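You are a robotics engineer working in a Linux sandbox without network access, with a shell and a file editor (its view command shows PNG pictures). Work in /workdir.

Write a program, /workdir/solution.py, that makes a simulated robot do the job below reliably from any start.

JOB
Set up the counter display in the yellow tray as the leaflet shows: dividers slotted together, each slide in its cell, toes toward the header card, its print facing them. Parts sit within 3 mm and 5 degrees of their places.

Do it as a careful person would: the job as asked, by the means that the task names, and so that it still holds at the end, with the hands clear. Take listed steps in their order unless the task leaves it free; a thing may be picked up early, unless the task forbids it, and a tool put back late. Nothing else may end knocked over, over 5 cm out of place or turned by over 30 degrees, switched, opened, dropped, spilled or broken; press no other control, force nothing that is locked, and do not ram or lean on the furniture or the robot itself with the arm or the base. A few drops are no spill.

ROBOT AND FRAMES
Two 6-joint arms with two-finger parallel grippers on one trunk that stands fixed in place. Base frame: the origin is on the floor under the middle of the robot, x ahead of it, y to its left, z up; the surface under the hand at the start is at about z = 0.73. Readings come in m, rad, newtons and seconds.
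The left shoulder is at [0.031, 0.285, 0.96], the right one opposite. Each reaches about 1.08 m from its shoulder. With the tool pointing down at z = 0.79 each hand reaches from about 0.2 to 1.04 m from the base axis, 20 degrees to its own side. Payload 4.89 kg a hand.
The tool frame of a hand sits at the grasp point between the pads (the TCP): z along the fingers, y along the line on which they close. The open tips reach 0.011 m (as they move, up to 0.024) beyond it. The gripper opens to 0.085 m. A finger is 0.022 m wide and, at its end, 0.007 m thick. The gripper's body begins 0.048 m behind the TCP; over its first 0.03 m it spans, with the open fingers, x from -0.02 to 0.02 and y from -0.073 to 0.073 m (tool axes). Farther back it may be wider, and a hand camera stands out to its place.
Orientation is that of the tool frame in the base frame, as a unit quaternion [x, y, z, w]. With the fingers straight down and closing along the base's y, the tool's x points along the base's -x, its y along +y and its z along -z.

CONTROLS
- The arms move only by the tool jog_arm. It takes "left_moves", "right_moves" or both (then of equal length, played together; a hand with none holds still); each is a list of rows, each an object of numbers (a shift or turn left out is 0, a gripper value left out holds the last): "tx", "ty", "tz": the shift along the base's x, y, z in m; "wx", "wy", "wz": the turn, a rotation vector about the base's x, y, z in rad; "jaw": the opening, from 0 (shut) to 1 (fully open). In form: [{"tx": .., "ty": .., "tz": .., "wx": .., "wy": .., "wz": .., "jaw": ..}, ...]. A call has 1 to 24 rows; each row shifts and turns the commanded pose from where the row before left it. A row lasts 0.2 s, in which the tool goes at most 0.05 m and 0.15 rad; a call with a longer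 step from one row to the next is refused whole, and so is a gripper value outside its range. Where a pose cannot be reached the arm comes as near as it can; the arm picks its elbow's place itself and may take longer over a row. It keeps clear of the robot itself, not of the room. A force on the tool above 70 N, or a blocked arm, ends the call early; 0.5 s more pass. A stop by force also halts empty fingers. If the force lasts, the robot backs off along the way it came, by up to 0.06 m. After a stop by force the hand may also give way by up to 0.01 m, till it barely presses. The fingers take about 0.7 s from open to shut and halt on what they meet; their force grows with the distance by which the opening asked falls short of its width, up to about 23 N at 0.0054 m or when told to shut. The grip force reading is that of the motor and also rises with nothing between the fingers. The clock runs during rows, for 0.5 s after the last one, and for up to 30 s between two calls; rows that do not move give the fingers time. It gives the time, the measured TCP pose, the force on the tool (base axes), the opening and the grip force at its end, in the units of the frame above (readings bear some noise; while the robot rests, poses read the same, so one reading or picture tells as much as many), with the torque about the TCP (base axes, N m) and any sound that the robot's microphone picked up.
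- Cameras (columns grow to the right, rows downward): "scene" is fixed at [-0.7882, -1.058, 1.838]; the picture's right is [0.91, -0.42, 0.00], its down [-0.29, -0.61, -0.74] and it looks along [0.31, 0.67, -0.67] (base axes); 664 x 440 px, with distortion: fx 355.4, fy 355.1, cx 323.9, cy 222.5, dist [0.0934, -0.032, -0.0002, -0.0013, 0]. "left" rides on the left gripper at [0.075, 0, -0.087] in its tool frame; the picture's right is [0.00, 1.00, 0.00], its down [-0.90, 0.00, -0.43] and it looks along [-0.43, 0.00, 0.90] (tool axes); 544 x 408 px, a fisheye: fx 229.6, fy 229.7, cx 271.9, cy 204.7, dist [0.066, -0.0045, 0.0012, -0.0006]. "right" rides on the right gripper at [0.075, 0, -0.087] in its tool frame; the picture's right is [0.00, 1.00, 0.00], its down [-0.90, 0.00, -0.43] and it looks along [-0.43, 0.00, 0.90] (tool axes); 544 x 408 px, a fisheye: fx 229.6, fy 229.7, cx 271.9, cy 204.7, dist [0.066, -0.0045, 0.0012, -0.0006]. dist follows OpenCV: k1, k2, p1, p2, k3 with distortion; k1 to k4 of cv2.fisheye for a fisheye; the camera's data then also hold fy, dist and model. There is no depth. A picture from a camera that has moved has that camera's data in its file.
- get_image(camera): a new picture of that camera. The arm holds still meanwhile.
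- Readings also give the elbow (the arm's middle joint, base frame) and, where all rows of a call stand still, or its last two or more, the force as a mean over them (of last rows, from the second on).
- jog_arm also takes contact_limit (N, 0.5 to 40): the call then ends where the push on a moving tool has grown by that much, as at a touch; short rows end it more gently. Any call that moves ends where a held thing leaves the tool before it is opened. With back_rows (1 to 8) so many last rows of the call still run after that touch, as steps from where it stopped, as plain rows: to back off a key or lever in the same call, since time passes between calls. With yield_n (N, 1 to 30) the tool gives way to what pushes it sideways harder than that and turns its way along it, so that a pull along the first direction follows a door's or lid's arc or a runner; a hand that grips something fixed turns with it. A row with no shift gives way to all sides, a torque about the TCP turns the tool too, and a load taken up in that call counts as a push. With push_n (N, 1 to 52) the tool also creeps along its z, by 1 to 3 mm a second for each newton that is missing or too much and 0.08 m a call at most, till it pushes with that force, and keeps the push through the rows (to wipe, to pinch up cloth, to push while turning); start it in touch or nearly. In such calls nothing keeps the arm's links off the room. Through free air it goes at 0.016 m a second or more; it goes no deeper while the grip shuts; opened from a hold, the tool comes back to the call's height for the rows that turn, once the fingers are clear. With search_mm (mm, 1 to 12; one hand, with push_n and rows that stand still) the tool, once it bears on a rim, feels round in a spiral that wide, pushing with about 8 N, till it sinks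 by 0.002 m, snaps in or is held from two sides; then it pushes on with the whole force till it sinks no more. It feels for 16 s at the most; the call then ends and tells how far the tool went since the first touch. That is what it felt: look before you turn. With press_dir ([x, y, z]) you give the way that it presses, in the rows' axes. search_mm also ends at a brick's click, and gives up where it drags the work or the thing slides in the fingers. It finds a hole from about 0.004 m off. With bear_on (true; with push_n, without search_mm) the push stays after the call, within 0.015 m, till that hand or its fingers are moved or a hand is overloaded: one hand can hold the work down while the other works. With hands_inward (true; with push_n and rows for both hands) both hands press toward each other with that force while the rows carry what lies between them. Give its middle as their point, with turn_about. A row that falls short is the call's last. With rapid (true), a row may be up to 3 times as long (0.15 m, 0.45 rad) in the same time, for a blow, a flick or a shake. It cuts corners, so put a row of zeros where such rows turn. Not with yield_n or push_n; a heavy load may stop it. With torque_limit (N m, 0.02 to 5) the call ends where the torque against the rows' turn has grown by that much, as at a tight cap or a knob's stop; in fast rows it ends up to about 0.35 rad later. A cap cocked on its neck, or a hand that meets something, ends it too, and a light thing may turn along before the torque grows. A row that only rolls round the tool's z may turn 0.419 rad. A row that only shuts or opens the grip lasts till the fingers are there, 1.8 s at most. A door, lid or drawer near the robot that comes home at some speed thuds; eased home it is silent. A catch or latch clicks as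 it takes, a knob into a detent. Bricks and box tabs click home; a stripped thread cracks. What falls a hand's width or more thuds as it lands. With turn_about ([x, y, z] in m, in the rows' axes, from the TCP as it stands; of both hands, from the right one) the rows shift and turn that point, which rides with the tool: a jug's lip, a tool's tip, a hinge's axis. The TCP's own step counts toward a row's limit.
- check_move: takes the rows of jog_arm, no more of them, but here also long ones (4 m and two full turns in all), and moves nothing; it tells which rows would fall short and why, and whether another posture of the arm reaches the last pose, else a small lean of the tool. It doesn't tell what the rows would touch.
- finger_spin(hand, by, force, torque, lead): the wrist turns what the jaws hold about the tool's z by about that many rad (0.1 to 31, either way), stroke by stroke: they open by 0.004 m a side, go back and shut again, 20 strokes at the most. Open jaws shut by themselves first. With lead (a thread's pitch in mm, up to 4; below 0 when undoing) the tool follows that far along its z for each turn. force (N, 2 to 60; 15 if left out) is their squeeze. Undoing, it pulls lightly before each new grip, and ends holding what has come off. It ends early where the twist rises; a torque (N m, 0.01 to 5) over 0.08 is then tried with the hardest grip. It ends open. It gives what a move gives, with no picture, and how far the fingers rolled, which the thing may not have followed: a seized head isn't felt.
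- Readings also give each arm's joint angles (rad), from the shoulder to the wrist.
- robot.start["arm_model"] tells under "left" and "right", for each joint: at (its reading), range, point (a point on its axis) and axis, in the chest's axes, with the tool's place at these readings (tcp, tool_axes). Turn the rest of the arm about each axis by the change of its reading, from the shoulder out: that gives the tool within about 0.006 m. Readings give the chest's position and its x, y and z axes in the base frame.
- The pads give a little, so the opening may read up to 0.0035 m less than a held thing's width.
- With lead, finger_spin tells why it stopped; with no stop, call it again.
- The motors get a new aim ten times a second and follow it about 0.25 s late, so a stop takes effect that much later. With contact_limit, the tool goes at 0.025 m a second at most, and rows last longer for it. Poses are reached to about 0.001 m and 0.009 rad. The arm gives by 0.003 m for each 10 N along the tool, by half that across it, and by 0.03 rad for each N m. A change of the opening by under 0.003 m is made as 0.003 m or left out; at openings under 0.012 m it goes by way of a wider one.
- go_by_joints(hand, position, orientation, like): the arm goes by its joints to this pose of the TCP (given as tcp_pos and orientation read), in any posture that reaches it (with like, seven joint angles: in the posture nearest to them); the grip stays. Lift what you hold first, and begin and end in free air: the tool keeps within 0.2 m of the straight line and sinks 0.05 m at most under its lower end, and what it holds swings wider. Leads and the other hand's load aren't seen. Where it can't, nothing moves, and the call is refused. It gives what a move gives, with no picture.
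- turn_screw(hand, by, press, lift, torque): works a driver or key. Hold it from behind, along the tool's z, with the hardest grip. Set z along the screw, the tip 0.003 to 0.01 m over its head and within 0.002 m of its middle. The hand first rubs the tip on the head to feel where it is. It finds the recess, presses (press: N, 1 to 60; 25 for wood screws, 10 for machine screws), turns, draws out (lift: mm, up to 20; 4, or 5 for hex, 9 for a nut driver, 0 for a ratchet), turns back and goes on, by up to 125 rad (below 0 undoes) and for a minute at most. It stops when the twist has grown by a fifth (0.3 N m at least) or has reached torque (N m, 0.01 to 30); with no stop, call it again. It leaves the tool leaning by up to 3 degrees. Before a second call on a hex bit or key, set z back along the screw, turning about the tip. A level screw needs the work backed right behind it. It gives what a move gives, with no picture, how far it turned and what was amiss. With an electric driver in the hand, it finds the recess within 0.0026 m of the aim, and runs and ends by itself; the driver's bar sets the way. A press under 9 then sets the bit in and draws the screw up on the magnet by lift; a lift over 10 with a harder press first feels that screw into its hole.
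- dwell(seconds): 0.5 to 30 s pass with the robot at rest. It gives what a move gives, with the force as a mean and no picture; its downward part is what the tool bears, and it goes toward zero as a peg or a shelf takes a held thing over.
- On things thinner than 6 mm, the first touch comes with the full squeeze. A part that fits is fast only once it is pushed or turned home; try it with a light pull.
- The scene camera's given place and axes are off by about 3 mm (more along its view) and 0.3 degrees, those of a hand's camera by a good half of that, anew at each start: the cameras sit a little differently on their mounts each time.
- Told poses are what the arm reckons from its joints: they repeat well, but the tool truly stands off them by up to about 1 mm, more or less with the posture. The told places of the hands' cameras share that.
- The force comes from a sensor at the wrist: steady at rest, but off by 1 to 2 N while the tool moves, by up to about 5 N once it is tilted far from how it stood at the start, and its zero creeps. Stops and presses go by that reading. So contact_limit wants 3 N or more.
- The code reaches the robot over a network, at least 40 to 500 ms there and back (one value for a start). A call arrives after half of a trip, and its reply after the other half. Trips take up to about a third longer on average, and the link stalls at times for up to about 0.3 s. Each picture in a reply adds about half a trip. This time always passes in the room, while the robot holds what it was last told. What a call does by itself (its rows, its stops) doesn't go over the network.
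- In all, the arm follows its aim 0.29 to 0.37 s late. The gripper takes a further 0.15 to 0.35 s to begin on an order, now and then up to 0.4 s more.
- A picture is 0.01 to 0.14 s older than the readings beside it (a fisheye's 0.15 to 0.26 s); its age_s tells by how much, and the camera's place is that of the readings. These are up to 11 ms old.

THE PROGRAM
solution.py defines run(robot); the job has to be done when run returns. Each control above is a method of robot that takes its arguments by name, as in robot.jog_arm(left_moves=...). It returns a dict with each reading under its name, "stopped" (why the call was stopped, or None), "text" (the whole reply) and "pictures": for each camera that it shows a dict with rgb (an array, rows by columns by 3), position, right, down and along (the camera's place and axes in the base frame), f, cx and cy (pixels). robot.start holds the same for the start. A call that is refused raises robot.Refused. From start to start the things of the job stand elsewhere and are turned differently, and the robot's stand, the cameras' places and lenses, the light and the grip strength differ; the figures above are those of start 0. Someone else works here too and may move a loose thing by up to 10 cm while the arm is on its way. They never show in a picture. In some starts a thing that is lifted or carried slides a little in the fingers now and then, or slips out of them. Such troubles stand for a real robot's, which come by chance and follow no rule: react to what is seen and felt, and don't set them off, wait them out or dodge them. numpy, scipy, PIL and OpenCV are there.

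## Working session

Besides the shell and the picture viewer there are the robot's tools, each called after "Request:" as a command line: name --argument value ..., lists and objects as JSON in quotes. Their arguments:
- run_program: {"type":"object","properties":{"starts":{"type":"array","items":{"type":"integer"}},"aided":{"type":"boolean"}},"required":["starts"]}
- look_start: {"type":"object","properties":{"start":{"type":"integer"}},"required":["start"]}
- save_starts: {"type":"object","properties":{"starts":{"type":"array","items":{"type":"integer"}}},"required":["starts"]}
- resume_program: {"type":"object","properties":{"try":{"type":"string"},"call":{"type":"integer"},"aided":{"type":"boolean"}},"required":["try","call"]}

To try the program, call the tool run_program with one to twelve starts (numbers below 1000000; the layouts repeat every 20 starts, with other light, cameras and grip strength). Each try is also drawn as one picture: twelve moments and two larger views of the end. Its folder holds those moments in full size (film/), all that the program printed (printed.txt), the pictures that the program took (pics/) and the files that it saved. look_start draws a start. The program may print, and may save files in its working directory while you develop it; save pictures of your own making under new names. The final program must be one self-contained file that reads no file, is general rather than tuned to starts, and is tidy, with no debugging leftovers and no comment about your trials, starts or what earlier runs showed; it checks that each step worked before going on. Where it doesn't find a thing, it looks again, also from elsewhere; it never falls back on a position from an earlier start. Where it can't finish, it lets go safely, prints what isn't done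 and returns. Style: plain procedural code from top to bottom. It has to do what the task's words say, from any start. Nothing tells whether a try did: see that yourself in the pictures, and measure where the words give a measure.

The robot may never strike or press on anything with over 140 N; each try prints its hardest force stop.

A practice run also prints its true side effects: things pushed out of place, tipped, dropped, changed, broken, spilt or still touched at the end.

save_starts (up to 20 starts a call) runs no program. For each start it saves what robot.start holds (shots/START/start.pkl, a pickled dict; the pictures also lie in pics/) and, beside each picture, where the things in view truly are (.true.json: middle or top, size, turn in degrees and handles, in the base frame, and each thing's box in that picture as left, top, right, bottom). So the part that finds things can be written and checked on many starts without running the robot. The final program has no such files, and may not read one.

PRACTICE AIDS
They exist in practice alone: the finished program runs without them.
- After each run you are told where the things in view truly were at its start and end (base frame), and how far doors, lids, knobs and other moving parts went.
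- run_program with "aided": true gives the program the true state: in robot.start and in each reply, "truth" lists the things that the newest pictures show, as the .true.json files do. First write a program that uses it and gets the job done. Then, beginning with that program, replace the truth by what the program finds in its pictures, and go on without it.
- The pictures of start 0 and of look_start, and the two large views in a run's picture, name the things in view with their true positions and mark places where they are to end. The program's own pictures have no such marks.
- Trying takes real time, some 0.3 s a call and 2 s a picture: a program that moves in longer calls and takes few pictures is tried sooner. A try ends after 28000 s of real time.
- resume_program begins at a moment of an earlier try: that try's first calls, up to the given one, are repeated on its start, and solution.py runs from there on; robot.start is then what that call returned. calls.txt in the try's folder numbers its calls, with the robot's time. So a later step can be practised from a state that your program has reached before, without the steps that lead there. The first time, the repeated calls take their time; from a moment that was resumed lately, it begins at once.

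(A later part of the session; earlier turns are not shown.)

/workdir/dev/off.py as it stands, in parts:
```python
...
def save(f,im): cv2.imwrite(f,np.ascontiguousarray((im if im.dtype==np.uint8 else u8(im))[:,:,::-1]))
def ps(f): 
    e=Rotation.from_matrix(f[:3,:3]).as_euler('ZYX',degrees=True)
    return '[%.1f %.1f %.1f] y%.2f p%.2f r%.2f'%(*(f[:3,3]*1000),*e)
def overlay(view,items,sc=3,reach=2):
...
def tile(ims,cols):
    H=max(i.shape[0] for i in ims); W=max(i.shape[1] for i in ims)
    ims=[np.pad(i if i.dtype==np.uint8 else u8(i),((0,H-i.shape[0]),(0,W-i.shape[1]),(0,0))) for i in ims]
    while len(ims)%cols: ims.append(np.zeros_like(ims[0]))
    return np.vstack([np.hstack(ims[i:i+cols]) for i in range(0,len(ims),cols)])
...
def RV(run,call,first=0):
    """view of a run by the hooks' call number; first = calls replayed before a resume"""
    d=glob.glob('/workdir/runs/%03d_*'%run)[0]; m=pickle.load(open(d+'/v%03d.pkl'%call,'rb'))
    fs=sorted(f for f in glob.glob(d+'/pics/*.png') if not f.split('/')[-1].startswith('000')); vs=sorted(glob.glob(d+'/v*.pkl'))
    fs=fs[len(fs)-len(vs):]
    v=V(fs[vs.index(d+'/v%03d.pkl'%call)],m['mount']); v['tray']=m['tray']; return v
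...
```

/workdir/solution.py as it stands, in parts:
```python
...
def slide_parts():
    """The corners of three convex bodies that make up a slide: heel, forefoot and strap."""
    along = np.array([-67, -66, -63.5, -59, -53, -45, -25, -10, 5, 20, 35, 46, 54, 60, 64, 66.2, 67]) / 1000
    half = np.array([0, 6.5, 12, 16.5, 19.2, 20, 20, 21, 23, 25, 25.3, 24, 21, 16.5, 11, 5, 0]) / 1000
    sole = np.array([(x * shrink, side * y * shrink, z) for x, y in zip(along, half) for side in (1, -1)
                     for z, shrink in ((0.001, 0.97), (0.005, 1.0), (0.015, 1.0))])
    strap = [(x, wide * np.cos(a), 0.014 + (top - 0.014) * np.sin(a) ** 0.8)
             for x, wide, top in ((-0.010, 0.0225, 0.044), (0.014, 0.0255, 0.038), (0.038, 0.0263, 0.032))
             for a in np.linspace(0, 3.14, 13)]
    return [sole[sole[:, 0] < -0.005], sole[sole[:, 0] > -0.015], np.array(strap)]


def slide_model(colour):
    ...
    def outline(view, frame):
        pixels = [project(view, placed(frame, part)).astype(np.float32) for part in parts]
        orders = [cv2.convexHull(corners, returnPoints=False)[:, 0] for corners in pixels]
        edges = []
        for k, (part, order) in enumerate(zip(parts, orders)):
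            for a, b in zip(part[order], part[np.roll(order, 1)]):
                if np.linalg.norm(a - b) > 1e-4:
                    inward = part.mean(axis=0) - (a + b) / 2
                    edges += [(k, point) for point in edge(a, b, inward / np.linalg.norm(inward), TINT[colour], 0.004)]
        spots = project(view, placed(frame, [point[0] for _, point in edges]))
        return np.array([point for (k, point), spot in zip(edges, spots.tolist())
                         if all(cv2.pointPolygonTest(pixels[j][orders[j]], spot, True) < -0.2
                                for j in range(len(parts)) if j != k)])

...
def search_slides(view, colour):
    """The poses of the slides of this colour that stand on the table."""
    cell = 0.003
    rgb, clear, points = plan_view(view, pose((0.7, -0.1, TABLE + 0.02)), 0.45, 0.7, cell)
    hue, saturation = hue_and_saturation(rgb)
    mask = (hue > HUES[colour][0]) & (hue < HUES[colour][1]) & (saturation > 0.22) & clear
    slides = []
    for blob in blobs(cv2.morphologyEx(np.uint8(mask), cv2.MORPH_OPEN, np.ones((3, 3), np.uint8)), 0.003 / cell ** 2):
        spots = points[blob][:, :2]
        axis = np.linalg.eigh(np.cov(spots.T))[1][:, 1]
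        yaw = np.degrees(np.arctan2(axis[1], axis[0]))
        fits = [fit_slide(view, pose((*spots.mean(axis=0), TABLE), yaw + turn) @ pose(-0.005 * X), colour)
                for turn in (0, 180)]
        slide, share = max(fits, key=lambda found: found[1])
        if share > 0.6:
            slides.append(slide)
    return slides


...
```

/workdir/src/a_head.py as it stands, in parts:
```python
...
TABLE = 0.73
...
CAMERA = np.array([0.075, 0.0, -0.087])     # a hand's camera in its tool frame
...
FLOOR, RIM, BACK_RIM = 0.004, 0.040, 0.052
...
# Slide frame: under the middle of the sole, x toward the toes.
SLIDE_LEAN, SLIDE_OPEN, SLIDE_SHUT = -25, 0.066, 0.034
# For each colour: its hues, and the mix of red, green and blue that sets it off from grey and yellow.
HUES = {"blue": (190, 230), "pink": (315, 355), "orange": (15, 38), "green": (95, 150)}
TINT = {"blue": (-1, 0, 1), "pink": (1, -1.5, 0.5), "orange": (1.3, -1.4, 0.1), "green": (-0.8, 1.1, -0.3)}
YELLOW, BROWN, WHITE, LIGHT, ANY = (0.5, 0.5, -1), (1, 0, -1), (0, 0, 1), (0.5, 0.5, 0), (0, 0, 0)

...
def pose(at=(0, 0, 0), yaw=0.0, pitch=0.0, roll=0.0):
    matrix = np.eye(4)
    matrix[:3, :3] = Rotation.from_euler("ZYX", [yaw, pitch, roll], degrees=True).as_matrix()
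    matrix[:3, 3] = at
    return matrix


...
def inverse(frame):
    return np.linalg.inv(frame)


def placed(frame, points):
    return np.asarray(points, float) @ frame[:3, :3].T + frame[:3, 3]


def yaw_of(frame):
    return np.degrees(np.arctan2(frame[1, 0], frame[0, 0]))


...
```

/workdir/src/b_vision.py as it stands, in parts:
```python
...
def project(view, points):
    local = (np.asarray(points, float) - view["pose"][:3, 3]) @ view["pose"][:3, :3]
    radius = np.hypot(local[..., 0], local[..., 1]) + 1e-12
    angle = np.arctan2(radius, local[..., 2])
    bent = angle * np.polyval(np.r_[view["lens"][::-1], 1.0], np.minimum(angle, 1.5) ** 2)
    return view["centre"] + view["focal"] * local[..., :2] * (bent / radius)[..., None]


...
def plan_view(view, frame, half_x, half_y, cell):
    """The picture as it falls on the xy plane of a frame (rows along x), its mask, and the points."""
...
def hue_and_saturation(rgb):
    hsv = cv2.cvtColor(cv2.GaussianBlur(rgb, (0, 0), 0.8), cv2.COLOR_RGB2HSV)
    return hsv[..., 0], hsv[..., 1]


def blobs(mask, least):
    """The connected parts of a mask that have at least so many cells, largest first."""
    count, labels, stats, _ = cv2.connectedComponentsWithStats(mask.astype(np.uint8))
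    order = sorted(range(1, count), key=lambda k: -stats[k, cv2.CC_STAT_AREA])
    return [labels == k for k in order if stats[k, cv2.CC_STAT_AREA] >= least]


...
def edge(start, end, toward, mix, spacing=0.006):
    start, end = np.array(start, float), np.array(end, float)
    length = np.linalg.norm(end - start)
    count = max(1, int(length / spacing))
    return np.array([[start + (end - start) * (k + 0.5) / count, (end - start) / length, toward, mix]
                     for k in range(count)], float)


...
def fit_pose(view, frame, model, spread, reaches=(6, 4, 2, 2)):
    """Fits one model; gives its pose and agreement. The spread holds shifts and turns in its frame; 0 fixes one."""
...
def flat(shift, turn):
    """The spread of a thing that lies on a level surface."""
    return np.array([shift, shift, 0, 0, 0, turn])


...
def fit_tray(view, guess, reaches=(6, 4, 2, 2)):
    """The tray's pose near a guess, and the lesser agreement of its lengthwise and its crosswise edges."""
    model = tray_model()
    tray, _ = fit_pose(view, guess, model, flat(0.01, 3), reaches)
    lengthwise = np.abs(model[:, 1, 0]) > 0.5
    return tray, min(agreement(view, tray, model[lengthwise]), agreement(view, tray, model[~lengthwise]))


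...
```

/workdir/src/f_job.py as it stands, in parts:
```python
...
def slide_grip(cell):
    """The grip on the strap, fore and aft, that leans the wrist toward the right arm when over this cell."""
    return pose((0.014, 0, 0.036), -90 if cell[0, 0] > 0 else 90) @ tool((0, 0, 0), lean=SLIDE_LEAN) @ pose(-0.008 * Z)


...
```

View /tmp/w.png

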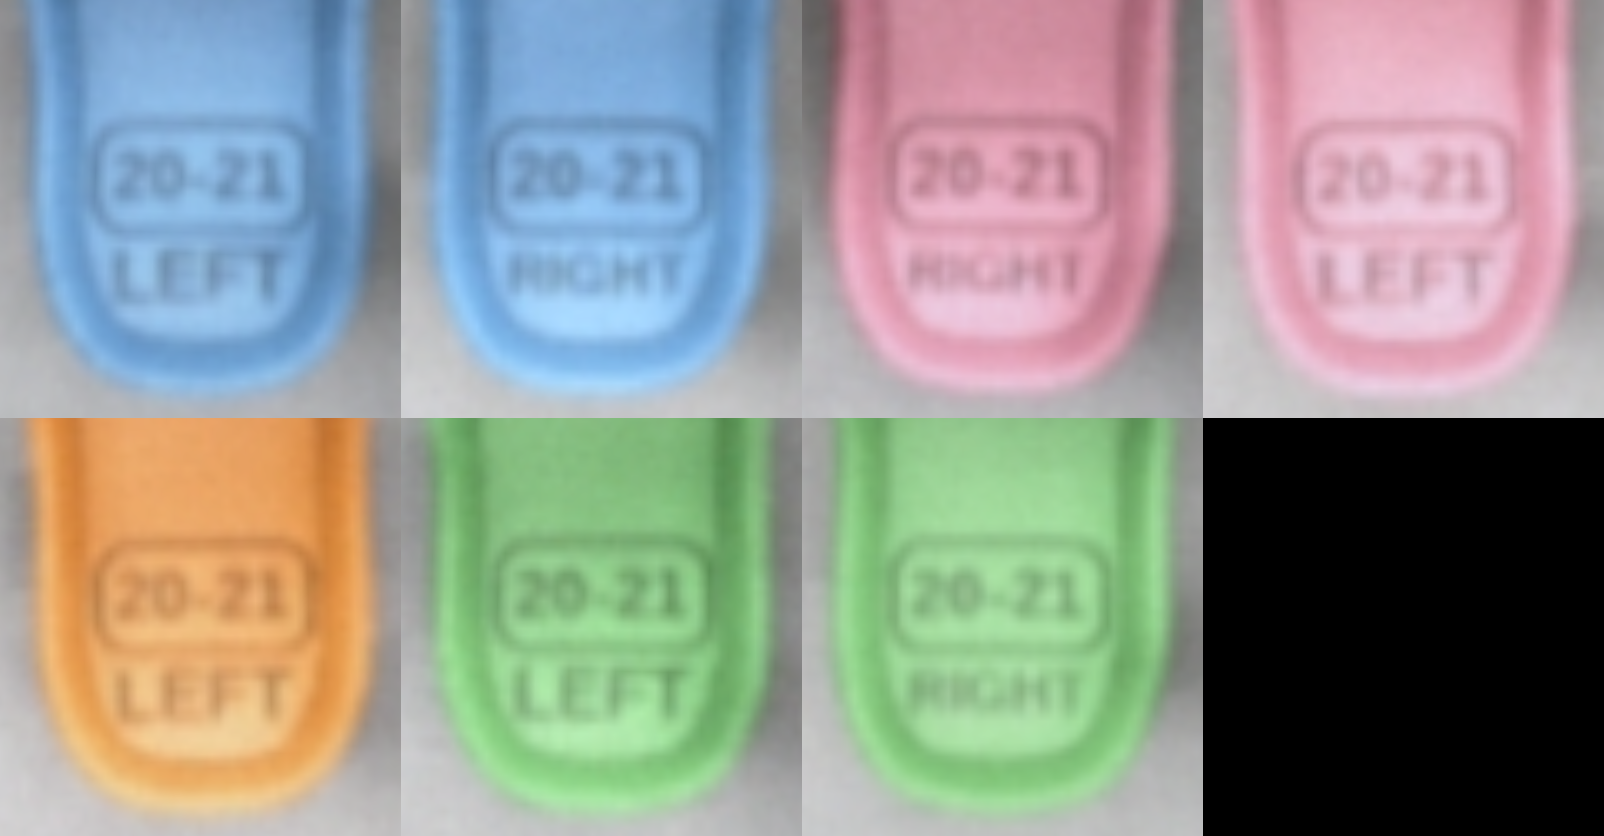

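View /tmp/w2.png

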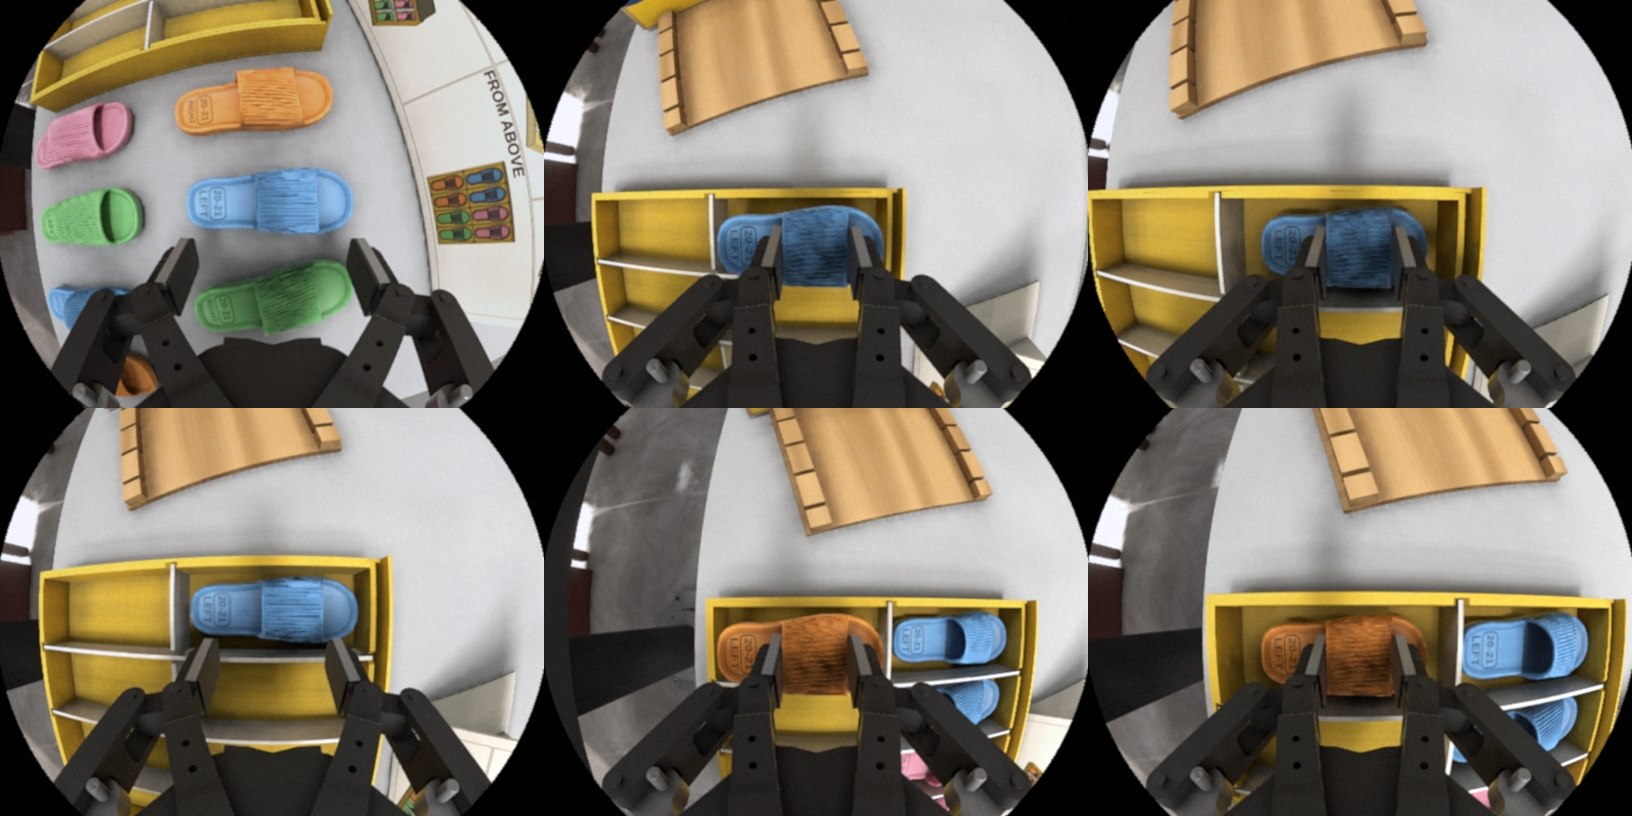

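```bash
cd /workdir && cat > src/d_slides.py <<'E'


# ---------------------------------------------------------------- the slides

def slide_parts():
    """The corners of three convex bodies that make up a slide: heel, forefoot and strap."""
    along = np.array([-67, -66, -63.5, -59, -53, -45, -25, -10, 5, 20, 35, 46, 54, 60, 64, 66.2, 67]) / 1000
    half = np.array([0, 7.4, 13.2, 16.8, 19.1, 19.8, 19.6, 20.3, 23.9, 25.5, 25.8, 24.2, 21.2, 17.2, 12.5, 5.3, 0])
    sole = np.array([(x * shrink, side * y * shrink, z) for x, y in zip(along, half / 1000) for side in (1, -1)
                     for z, shrink in ((0.0005, 0.94), (0.006, 1.0), (0.015, 1.01))])
    strap = [(x, wide * np.cos(a), 0.014 + (top - 0.014) * np.sin(a) ** 0.62)
             for x, wide, top in ((-0.0106, 0.022, 0.043), (0.0135, 0.0245, 0.036), (0.037, 0.026, 0.0265))
             for a in np.linspace(0, 3.14, 13)]
    return [sole[sole[:, 0] < -0.005], sole[sole[:, 0] > -0.015], np.array(strap)]


def slide_model(colour, held=False):
    """The outline that a slide of this colour shows to a camera; that of a held one lacks the squeezed strap."""
    parts = slide_parts()

    def outline(view, frame):
        pixels = [project(view, placed(frame, part)).astype(np.float32) for part in parts]
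        orders = [cv2.convexHull(corners, returnPoints=False)[:, 0] for corners in pixels]
        edges = []
        for k, (part, order) in enumerate(zip(parts, orders)):
            for a, b in zip(part[order], part[np.roll(order, 1)]):
                if np.linalg.norm(a - b) > 1e-4:
                    inward = part.mean(axis=0) - (a + b) / 2
                    edges += [(k, point) for point in edge(a, b, inward / np.linalg.norm(inward), TINT[colour], 0.004)]
        spots = project(view, placed(frame, [point[0] for _, point in edges]))
        return np.array([point for (k, point), spot in zip(edges, spots.tolist())
                         if not (held and -0.016 < point[0, 0] < 0.046)
                         and all(cv2.pointPolygonTest(pixels[j][orders[j]], spot, True) < -0.2
                                 for j in range(len(parts)) if j != k)])

    return outline


def fit_slide(view, guess, colour, reaches=(8, 5, 3, 2)):
    return fit_pose(view, guess, slide_model(colour), flat(0.01, 8), reaches)


def search_slides(view, colour):
    """The poses of the slides of this colour that stand on the table."""
    cell = 0.003
    rgb, clear, points = plan_view(view, pose((0.7, -0.1, TABLE + 0.02)), 0.45, 0.7, cell)
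    hue, saturation = hue_and_saturation(rgb)
    mask = (hue > HUES[colour][0]) & (hue < HUES[colour][1]) & (saturation > 0.22) & clear
    slides = []
    for blob in blobs(cv2.morphologyEx(np.uint8(mask), cv2.MORPH_OPEN, np.ones((3, 3), np.uint8)), 0.003 / cell ** 2):
        spots = points[blob][:, :2]
        axis = np.linalg.eigh(np.cov(spots.T))[1][:, 1]
        yaw = np.degrees(np.arctan2(axis[1], axis[0]))
        fits = [fit_slide(view, pose((*spots.mean(axis=0), TABLE), yaw + turn) @ pose(-0.005 * X), colour)
                for turn in (0, 180)]
        slide, share = max(fits, key=lambda found: found[1])
        if share > 0.6:
            slides.append(slide)
    return slides


def word_scores(view, slide):
    """How well each foot's word matches the print on a slide's heel."""
    cell = 0.00025
    grey = plan_view(view, slide @ pose((-0.053, 0, 0.015), 180), 0.0065, 0.0135, cell)[0].mean(axis=2)

    def relief(image):
        return cv2.GaussianBlur(image, (0, 0), 1.5) - cv2.GaussianBlur(image, (0, 0), 6)

    scores = {}
    for foot, strokes in WORDS.items():
        ink = np.zeros(grey.shape, np.uint8)
        lines = [np.int32(16 * (np.reshape(stroke, (-1, 2)) / 1000 + (0.0135, 0.0065)) / cell) for stroke in strokes]
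        cv2.polylines(ink, lines, False, 255, 4, cv2.LINE_AA, 4)
        word = relief(-cv2.GaussianBlur(np.float32(ink), (0, 0), 1.5))[10:-10, 12:-12]
        scores[foot] = cv2.matchTemplate(relief(grey), word, cv2.TM_CCOEFF_NORMED).max()
    return scores
E
python3 - <<'E'
s=open('/workdir/src/a_head.py').read()
s=s.replace('''YELLOW, BROWN, WHITE''','''# The pen strokes (mm; right, down, right, down ...) of the word on a slide's heel.
WORDS = {"left": ((-9.4, -2.7, -9.4, 2.7, -6.0, 2.7), (-0.9, -2.7, -4.1, -2.7, -4.1, 2.7, -0.9, 2.7), (-4.1, 0, -1.1, 0),
                  (4.6, -2.7, 1.4, -2.7, 1.4, 2.7), (1.4, 0, 4.4, 0), (5.8, -2.7, 10.2, -2.7), (8.0, -2.7, 8.0, 2.7)),
         "right": ((-10.1, 1.9, -10.1, -2.4, -8.2, -2.4, -7.6, -1.3, -8.3, -0.2, -10.1, -0.2), (-8.5, -0.2, -7.3, 1.9),
                   (-5.6, -2.4, -5.6, 1.9), (-0.6, -2.2, -2.6, -2.4, -3.8, -1.1, -3.8, 0.8, -2.6, 1.9, -0.6, 1.7, -0.6, 0),
                   (1.3, -2.4, 1.3, 1.9), (1.3, -0.3, 4.4, -0.3), (4.4, -2.4, 4.4, 1.9), (6.1, -2.4, 10.0, -2.4),
                   (8.1, -2.4, 8.1, 1.9))}
YELLOW, BROWN, WHITE''',1)
open('/workdir/src/a_head.py','w').write(s)
E
cat > /tmp/w.py <<'E'
exec(open('/workdir/dev/off.py').read())
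S={27:('blue',(677.1,-241.0),-3.6),40:('blue',(483.6,-336.2),-1.6),53:('pink',(486.3,-160.3),5.1),66:('pink',(651.1,-417.8),-.7),79:('orange',(473.8,-416.2),2.9),92:('green',(494.7,-242.5),1.5),105:('green',(673,-324),6)}
rng=np.random.default_rng(0)
for c,(col,p,y) in S.items():
    v=RV(10,c); f,sh=fit_slide(v,pose((p[0]/1000,p[1]/1000,TABLE),y),col); out=''
    for b,n in ((0,0),(0.7,0.01),(1.0,0.02),(1.3,0.02)):
        u=dict(v); u['rgb']=((cv2.GaussianBlur(v['rgb'],(0,0),b) if b else v['rgb'])+n*rng.standard_normal(v['rgb'].shape)).astype(np.float32)
        s=word_scores(u,f); out+=' | L%.2f R%.2f'%(s['left'],s['right'])
    s=word_scores(v,f@pose(yaw=180)); 
    print(c,out,' reversed L%.2f R%.2f'%(s['left'],s['right']))
# in hand
cam=np.eye(4); cam[:3,:3]=np.column_stack([[0,1,0],[-np.cos(.4442),0,-np.sin(.4442)],[-np.sin(.4442),0,np.cos(.4442)]]); cam[:3,3]=CAMERA
ims=[]
for c,(col,p,y) in S.items():
  for k in (5,8):
    v=RV(10,c+k); at=v['told']@inverse(cam); grip=slide_grip(v['tray'])
    g=at@inverse(grip); t,_=fit_tray(v,v['tray'])
    f,sh=fit_pose(v,g,slide_model(col,True),[0.002,0.003,0.0005,1.5,1,2])
    print(c+k,'vs nominal',ps(inverse(g)@f),'%.2f'%sh,'world',ps(f),'intray',ps(inverse(t)@f))
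    if k==5: ims.append(overlay(v,[(f,slide_model(col,True))])[500:950,450:1100])
  v=RV(10,c+11); t,_=fit_tray(v,v['tray']); f2,sh=fit_slide(v,pose((*f[:2,3],TABLE+FLOOR),yaw_of(f)),col); print('     final',ps(f2),'intray',ps(inverse(t)@f2),'%.2f'%sh,word_scores(v,f2))
save('/tmp/w.png',tile(ims,3))
E
python3 /tmp/w.py; grep "LOOK right [bpog]" runs/010_start0/printed.txt | cut -c1-120
```

```text
27  | L0.82 R0.52 | L0.77 R0.50 | L0.69 R0.49 | L0.63 R0.41  reversed L0.19 R0.20
40  | L0.31 R0.75 | L0.32 R0.68 | L0.28 R0.59 | L0.26 R0.52  reversed L0.17 R0.14
53  | L0.34 R0.75 | L0.33 R0.68 | L0.36 R0.60 | L0.28 R0.56  reversed L0.22 R0.12
66  | L0.84 R0.48 | L0.78 R0.46 | L0.70 R0.44 | L0.65 R0.39  reversed L0.20 R0.06
79  | L0.84 R0.47 | L0.79 R0.46 | L0.70 R0.43 | L0.68 R0.38  reversed L0.18 R0.23
92  | L0.85 R0.51 | L0.79 R0.51 | L0.71 R0.48 | L0.66 R0.43  reversed L0.21 R0.18
105  | L0.35 R0.74 | L0.36 R0.67 | L0.32 R0.56 | L0.29 R0.52  reversed L0.22 R0.22
32 vs nominal [-0.7 0.9 0.0] y0.59 p0.04 r-0.13 0.28 world [644.5 136.6 791.5] y3.01 p0.06 r-0.16 intray [71.3 100.5 61.5] y0.56 p0.06 r-0.16
35 vs nominal [0.2 -0.1 -0.0] y1.06 p0.01 r0.06 0.08 world [646.0 136.9 738.6] y4.12 p-1.25 r-0.66 intray [72.3 100.8 8.6] y1.60 p-1.25 r-0.66
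     final [645.9 138.0 734.0] y2.16 p0.00 r0.00 intray [72.8 101.9 4.0] y-0.32 p0.00 r0.00 0.93 {'left': np.float32(0.8262538), 'right': np.float32(0.48121926)}
45 vs nominal [-0.9 -0.3 -0.0] y-1.23 p-0.04 r0.26 0.28 world [645.4 68.8 791.6] y1.03 p0.07 r-0.16 intray [69.2 32.9 61.6] y-1.43 p0.07 r-0.16
48 vs nominal [-0.7 -0.7 -0.0] y-1.13 p-0.02 r0.14 0.28 world [646.2 69.0 737.3] y0.53 p-2.54 r0.59 intray [69.5 32.7 7.3] y-2.00 p-2.54 r0.59
     final [646.3 69.5 734.0] y1.91 p0.00 r0.00 intray [69.9 33.5 4.0] y-0.59 p0.00 r0.00 1.00 {'left': np.float32(0.32173613), 'right': np.float32(0.7459675)}
58 vs nominal [-0.9 0.0 -0.0] y-1.65 p-0.03 r0.14 0.28 world [648.6 3.2 792.2] y1.13 p0.09 r0.26 intray [69.3 -33.1 62.2] y-1.40 p0.09 r0.26
61 vs nominal [-1.1 -0.3 -0.0] y-1.17 p-0.03 r0.19 0.28 world [647.6 2.8 736.1] y-0.81 p-1.62 r-0.47 intray [67.9 -33.7 6.1] y-3.38 p-1.62 r-0.47
     final [648.8 4.1 734.0] y0.81 p0.00 r0.00 intray [69.2 -32.1 4.0] y-1.70 p0.00 r0.00 1.00 {'left': np.float32(0.31168446), 'right': np.float32(0.76339227)}
71 vs nominal [-1.7 0.5 -0.1] y-2.72 p-0.21 r0.27 0.24 world [650.7 -63.3 791.9] y-0.62 p0.19 r0.42 intray [68.5 -99.2 61.9] y-3.10 p0.19 r0.42
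74 vs nominal [0.1 1.6 -0.0] y1.89 p0.01 r0.02 0.28 world [652.2 -64.7 735.9] y2.80 p-0.86 r-3.01 intray [69.7 -101.0 5.9] y0.28 p-0.86 r-3.01
     final [652.2 -65.1 734.0] y0.95 p0.00 r0.00 intray [69.6 -101.2 4.0] y-1.57 p0.00 r0.00 0.93 {'left': np.float32(0.8135777), 'right': np.float32(0.5098539)}
84 vs nominal [-2.5 0.4 -0.1] y0.03 p0.09 r0.01 0.28 world [495.7 130.0 791.9] y2.56 p0.34 r0.15 intray [-78.3 100.6 61.9] y0.04 p0.34 r0.15
87 vs nominal [-0.0 0.9 -0.0] y1.60 p0.02 r-0.03 0.24 world [500.1 131.2 736.0] y4.16 p-0.80 r0.19 intray [-73.7 101.7 6.0] y1.69 p-0.80 r0.19
     final [500.4 130.4 734.0] y1.70 p0.00 r0.00 intray [-74.4 100.9 4.0] y-0.78 p0.00 r0.00 0.92 {'left': np.float32(0.84902424), 'right': np.float32(0.50526565)}
97 vs nominal [-1.7 0.4 -0.0] y-0.10 p0.03 r0.03 0.27 world [504.0 -2.6 791.4] y2.47 p0.13 r-0.00 intray [-75.7 -32.0 61.4] y-0.09 p0.13 r-0.00
100 vs nominal [-0.0 0.4 -0.0] y0.71 p0.01 r-0.01 0.28 world [505.8 -4.3 735.7] y1.85 p-1.98 r-2.13 intray [-73.5 -34.2 5.7] y-0.64 p-1.98 r-2.13
     final [505.1 -4.2 734.0] y0.59 p0.00 r0.00 intray [-74.2 -33.7 4.0] y-1.94 p0.00 r0.00 0.91 {'left': np.float32(0.83013034), 'right': np.float32(0.50103)}
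110 vs nominal [-0.3 0.0 -0.0] y-1.00 p-0.05 r0.20 0.35 world [505.9 -70.4 791.5] y1.75 p-0.04 r0.36 intray [-76.2 -99.8 61.5] y-0.73 p-0.04 r0.36
113 vs nominal [-0.5 -0.3 -0.0] y-0.44 p-0.01 r0.09 0.32 world [508.6 -72.1 736.2] y-0.07 p-3.22 r-0.81 intray [-73.5 -102.0 6.2] y-2.47 p-3.22 r-0.81
     final [507.8 -71.3 734.0] y1.08 p0.00 r0.00 intray [-74.3 -101.1 4.0] y-1.35 p0.00 r0.00 0.94 {'left': np.float32(0.32643634), 'right': np.float32(0.7095368)}
 11   230 see_card<set_divider: LOOK right one-s[0.572, 0.098, 0.803] y3 t0
 14   235 set_divider: LOOK right one-s[0.575, 0.099, 0.772] y2 t1
 16   238 set_divider: LOOK right one-s[0.573, 0.099, 0.772] y2 t0
 18   242 set_divider: LOOK right one-s[0.573, 0.098, 0.762] y2 t0
 32   276 set_slide<set_slides: LOOK right blue [0.647, 0.134, 0.812] y-88 t0
 35   282 set_slide<set_slides: LOOK right blue [0.647, 0.136, 0.759] y-87 t1
 45   307 set_slide<set_slides: LOOK right blue [0.648, 0.069, 0.812] y-88 t1
 48   312 set_slide<set_slides: LOOK right blue [0.647, 0.069, 0.758] y-88 t2
 58   334 set_slide<set_slides: LOOK right pink [0.651, 0.003, 0.813] y-87 t1
 61   340 set_slide<set_slides: LOOK right pink [0.649, 0.003, 0.757] y-90 t1
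 71   363 set_slide<set_slides: LOOK right pink [0.654, -0.064, 0.813] y-87 t1
 74   369 set_slide<set_slides: LOOK right pink [0.653, -0.065, 0.757] y-89 t3
 84   394 set_slide<set_slides: LOOK right orang[0.5, 0.128, 0.813] y-88 t0
 87   399 set_slide<set_slides: LOOK right orang[0.501, 0.129, 0.757] y-88 t1
 97   422 set_slide<set_slides: LOOK right green[0.507, -0.004, 0.813] y-87 t0
100   428 set_slide<set_slides: LOOK right green[0.506, -0.005, 0.757] y-89 t2
110   450 set_slide<set_slides: LOOK right green[0.507, -0.07, 0.812] y-87 t1
113   456 set_slide<set_slides: LOOK right green[0.509, -0.072, 0.757] y-89 t2
```

View /tmp/w.png

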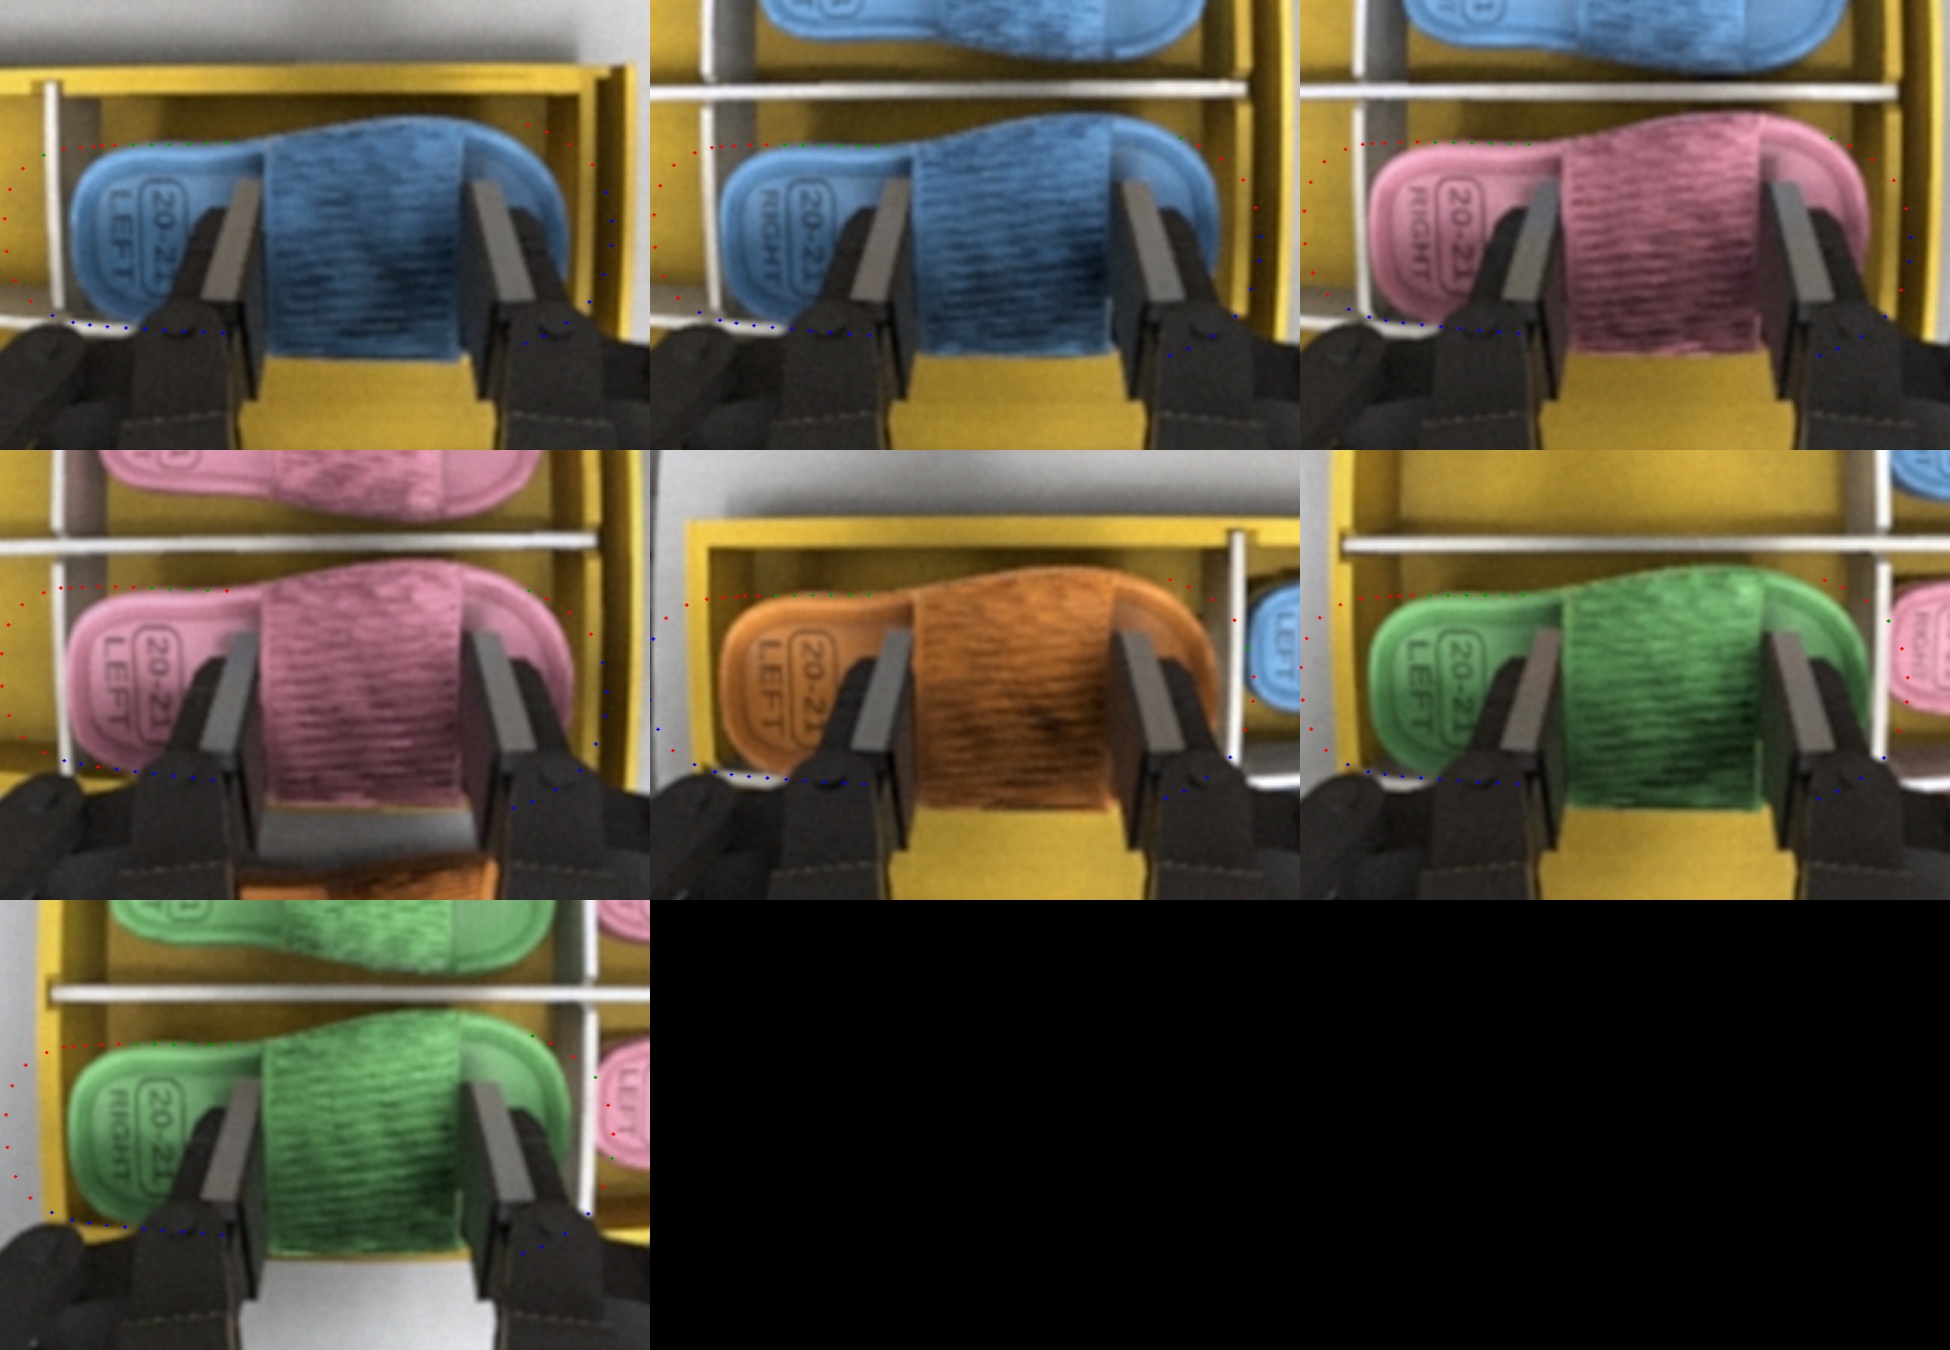

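```bash
cd /workdir && python3 - <<'E'
s=open('src/d_slides.py').read()
s=s.replace('''def slide_model(colour, held=False):
    """The outline that a slide of this colour shows to a camera; that of a held one lacks the squeezed strap."""
    parts = slide_parts()
''','''def slide_model(colour, squash=1.0):
    """The outline that a slide of this colour shows to a camera; a grip on the strap squashes it lengthwise."""
    parts = [(part - STRAP * X) * (squash, 1, 1) + STRAP * X for part in slide_parts()]
''')
s=s.replace('''                         if not (held and -0.016 < point[0, 0] < 0.046)
                         and all(cv2.pointPolygonTest(pixels[j][orders[j]], spot, True) < -0.2
                                 for j''','''                         if all(cv2.pointPolygonTest(pixels[j][orders[j]], spot, True) < -0.2
                                for j''')
open('src/d_slides.py','w').write(s)
s=open('src/a_head.py').read()
s=s.replace("SLIDE_LEAN, SLIDE_OPEN","STRAP = 0.014                               # x of the strap's middle\nSLIDE_LEAN, SLIDE_OPEN",1)
open('src/a_head.py','w').write(s)
E
cat > /tmp/w.py <<'E'
exec(open('/workdir/dev/off.py').read())
S={27:('blue',(677.1,-241.0),-3.6),40:('blue',(483.6,-336.2),-1.6),53:('pink',(486.3,-160.3),5.1),66:('pink',(651.1,-417.8),-.7),79:('orange',(473.8,-416.2),2.9),92:('green',(494.7,-242.5),1.5),105:('green',(673,-324),6)}
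cam=np.eye(4); cam[:3,:3]=np.column_stack([[0,1,0],[-np.cos(.4442),0,-np.sin(.4442)],[-np.sin(.4442),0,np.cos(.4442)]]); cam[:3,3]=CAMERA
ims=[]
for c,(col,p,y) in S.items():
  for k in (5,8):
    v=RV(10,c+k); at=v['told']@inverse(cam); grip=slide_grip(v['tray'])
    g=at@inverse(grip); t,_=fit_tray(v,v['tray'])
    sc=[(fit_pose(v,g,slide_model(col,q),[0.002,0.003,0.0005,1.5,1,2]),q) for q in (0.79,0.80,0.81,0.82,0.83,0.84)]
    print('   ',[round(x[0][1],2) for x in sc])
    (f,sh),q=sc[2]
    print(c+k,'vs nominal',ps(inverse(g)@f),'%.2f'%sh,'world',ps(f),'intray',ps(inverse(t)@f))
    if k==5: ims.append(overlay(v,[(f,slide_model(col,q))])[500:950,450:1100])
  v=RV(10,c+11); t,_=fit_tray(v,v['tray']); f2,sh=fit_slide(v,pose((*f[:2,3],TABLE+FLOOR),yaw_of(f)),col); print('     final',ps(f2),'intray',ps(inverse(t)@f2),'%.2f'%sh)
save('/tmp/w.png',tile(ims,3))
E
python3 /tmp/w.py
```

```text
    [np.float64(0.97), np.float64(1.0), np.float64(0.97), np.float64(0.8), np.float64(0.74), np.float64(0.82)]
32 vs nominal [-0.3 0.7 -0.6] y0.11 p-1.42 r-0.86 0.97 world [644.9 136.4 791.0] y2.53 p-1.40 r-0.90 intray [71.7 100.3 61.0] y0.08 p-1.40 r-0.90
    [np.float64(0.6), np.float64(0.64), np.float64(0.56), np.float64(0.52), np.float64(0.52), np.float64(0.52)]
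35 vs nominal [0.3 -0.2 -0.2] y-0.64 p-0.11 r-0.58 0.56 world [646.1 136.8 738.3] y2.42 p-1.39 r-1.26 intray [72.4 100.8 8.3] y-0.09 p-1.39 r-1.26
     final [645.9 138.0 734.0] y2.14 p0.00 r0.00 intray [72.8 101.9 4.0] y-0.33 p0.00 r0.00 0.93
    [np.float64(0.8), np.float64(0.84), np.float64(0.93), np.float64(0.95), np.float64(0.81), np.float64(0.79)]
45 vs nominal [0.4 0.9 -0.4] y0.82 p2.28 r-0.77 0.93 world [646.7 70.1 791.2] y3.06 p2.41 r-1.18 intray [70.5 34.1 61.2] y0.60 p2.41 r-1.18
    [np.float64(0.81), np.float64(0.88), np.float64(0.97), np.float64(0.94), np.float64(0.85), np.float64(0.84)]
48 vs nominal [0.4 0.6 0.1] y0.77 p1.62 r-0.26 0.97 world [647.3 70.3 737.5] y2.45 p-0.92 r0.10 intray [70.7 33.9 7.5] y-0.08 p-0.92 r0.10
     final [646.3 69.5 734.0] y1.89 p0.00 r0.00 intray [70.0 33.5 4.0] y-0.61 p0.00 r0.00 1.00
    [np.float64(0.84), np.float64(0.89), np.float64(0.93), np.float64(0.93), np.float64(0.84), np.float64(0.84)]
58 vs nominal [-0.0 1.6 -0.2] y0.72 p1.23 r0.34 0.93 world [649.3 4.8 791.9] y3.51 p1.35 r0.46 intray [70.1 -31.5 61.9] y0.97 p1.35 r0.46
    [np.float64(0.78), np.float64(0.91), np.float64(0.91), np.float64(0.94), np.float64(0.8), np.float64(0.8)]
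61 vs nominal [0.0 0.9 0.2] y0.71 p1.20 r-0.40 0.91 world [648.7 3.9 736.4] y1.04 p-0.37 r-1.12 intray [69.0 -32.5 6.4] y-1.52 p-0.37 r-1.12
     final [648.8 4.1 734.0] y0.83 p0.00 r0.00 intray [69.3 -32.1 4.0] y-1.67 p0.00 r0.00 1.00
    [np.float64(0.93), np.float64(0.95), np.float64(0.95), np.float64(0.93), np.float64(0.91), np.float64(0.8)]
71 vs nominal [-1.0 2.1 0.1] y0.49 p-0.32 r-0.04 0.95 world [651.4 -61.7 792.0] y2.59 p0.06 r0.13 intray [69.3 -97.7 62.0] y0.11 p0.06 r0.13
    [np.float64(0.9), np.float64(0.91), np.float64(0.91), np.float64(0.97), np.float64(0.97), np.float64(0.76)]
74 vs nominal [-1.1 1.2 0.3] y0.79 p0.11 r-0.30 0.91 world [651.1 -65.1 736.2] y1.69 p-0.82 r-3.31 intray [68.5 -101.3 6.2] y-0.82 p-0.82 r-3.31
     final [652.2 -65.1 734.0] y0.94 p0.00 r0.00 intray [69.7 -101.2 4.0] y-1.58 p0.00 r0.00 0.93
    [np.float64(0.84), np.float64(0.83), np.float64(0.93), np.float64(0.74), np.float64(0.67), np.float64(0.67)]
84 vs nominal [-0.3 -0.1 -0.2] y-0.07 p-1.55 r-2.73 0.93 world [498.0 129.7 791.7] y2.46 p-1.31 r-2.59 intray [-76.1 100.1 61.7] y-0.06 p-1.31 r-2.59
    [np.float64(0.97), np.float64(0.97), np.float64(0.97), np.float64(0.8), np.float64(0.8), np.float64(0.81)]
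87 vs nominal [-0.4 0.2 -0.6] y-0.15 p-1.69 r-0.51 0.97 world [499.8 130.5 735.4] y2.39 p-2.50 r-0.27 intray [-74.0 101.0 5.4] y-0.07 p-2.50 r-0.27
     final [500.4 130.4 734.0] y1.69 p0.00 r0.00 intray [-74.3 100.9 4.0] y-0.80 p0.00 r0.00 0.92
    [np.float64(0.91), np.float64(0.97), np.float64(1.0), np.float64(0.97), np.float64(0.83), np.float64(0.78)]
97 vs nominal [-0.2 0.6 -0.2] y0.35 p-0.93 r-1.11 1.00 world [505.4 -2.2 791.3] y2.93 p-0.83 r-1.14 intray [-74.2 -31.8 61.3] y0.36 p-0.83 r-1.14
    [np.float64(0.9), np.float64(0.94), np.float64(0.9), np.float64(0.94), np.float64(0.81), np.float64(0.79)]
100 vs nominal [-0.9 0.2 -0.1] y0.05 p-0.11 r-0.29 0.90 world [505.0 -4.5 735.6] y1.19 p-2.13 r-2.39 intray [-74.4 -34.4 5.6] y-1.30 p-2.13 r-2.39
     final [505.1 -4.2 734.0] y0.59 p0.00 r0.00 intray [-74.2 -33.7 4.0] y-1.94 p0.00 r0.00 0.91
    [np.float64(0.8), np.float64(0.89), np.float64(0.9), np.float64(0.95), np.float64(0.82), np.float64(0.8)]
110 vs nominal [0.4 1.6 0.1] y1.43 p2.00 r0.53 0.90 world [506.5 -68.8 791.6] y4.18 p2.00 r0.69 intray [-75.5 -98.1 61.6] y1.71 p2.00 r0.69
    [np.float64(0.74), np.float64(0.79), np.float64(0.73), np.float64(0.75), np.float64(0.76), np.float64(0.87)]
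113 vs nominal [0.7 0.8 -0.2] y1.38 p1.22 r-0.06 0.73 world [509.8 -71.1 736.1] y1.73 p-1.96 r-1.06 intray [-72.2 -101.0 6.1] y-0.67 p-1.96 r-1.06
     final [507.8 -71.3 734.0] y1.07 p0.00 r0.00 intray [-74.3 -101.1 4.0] y-1.35 p0.00 r0.00 0.94
```

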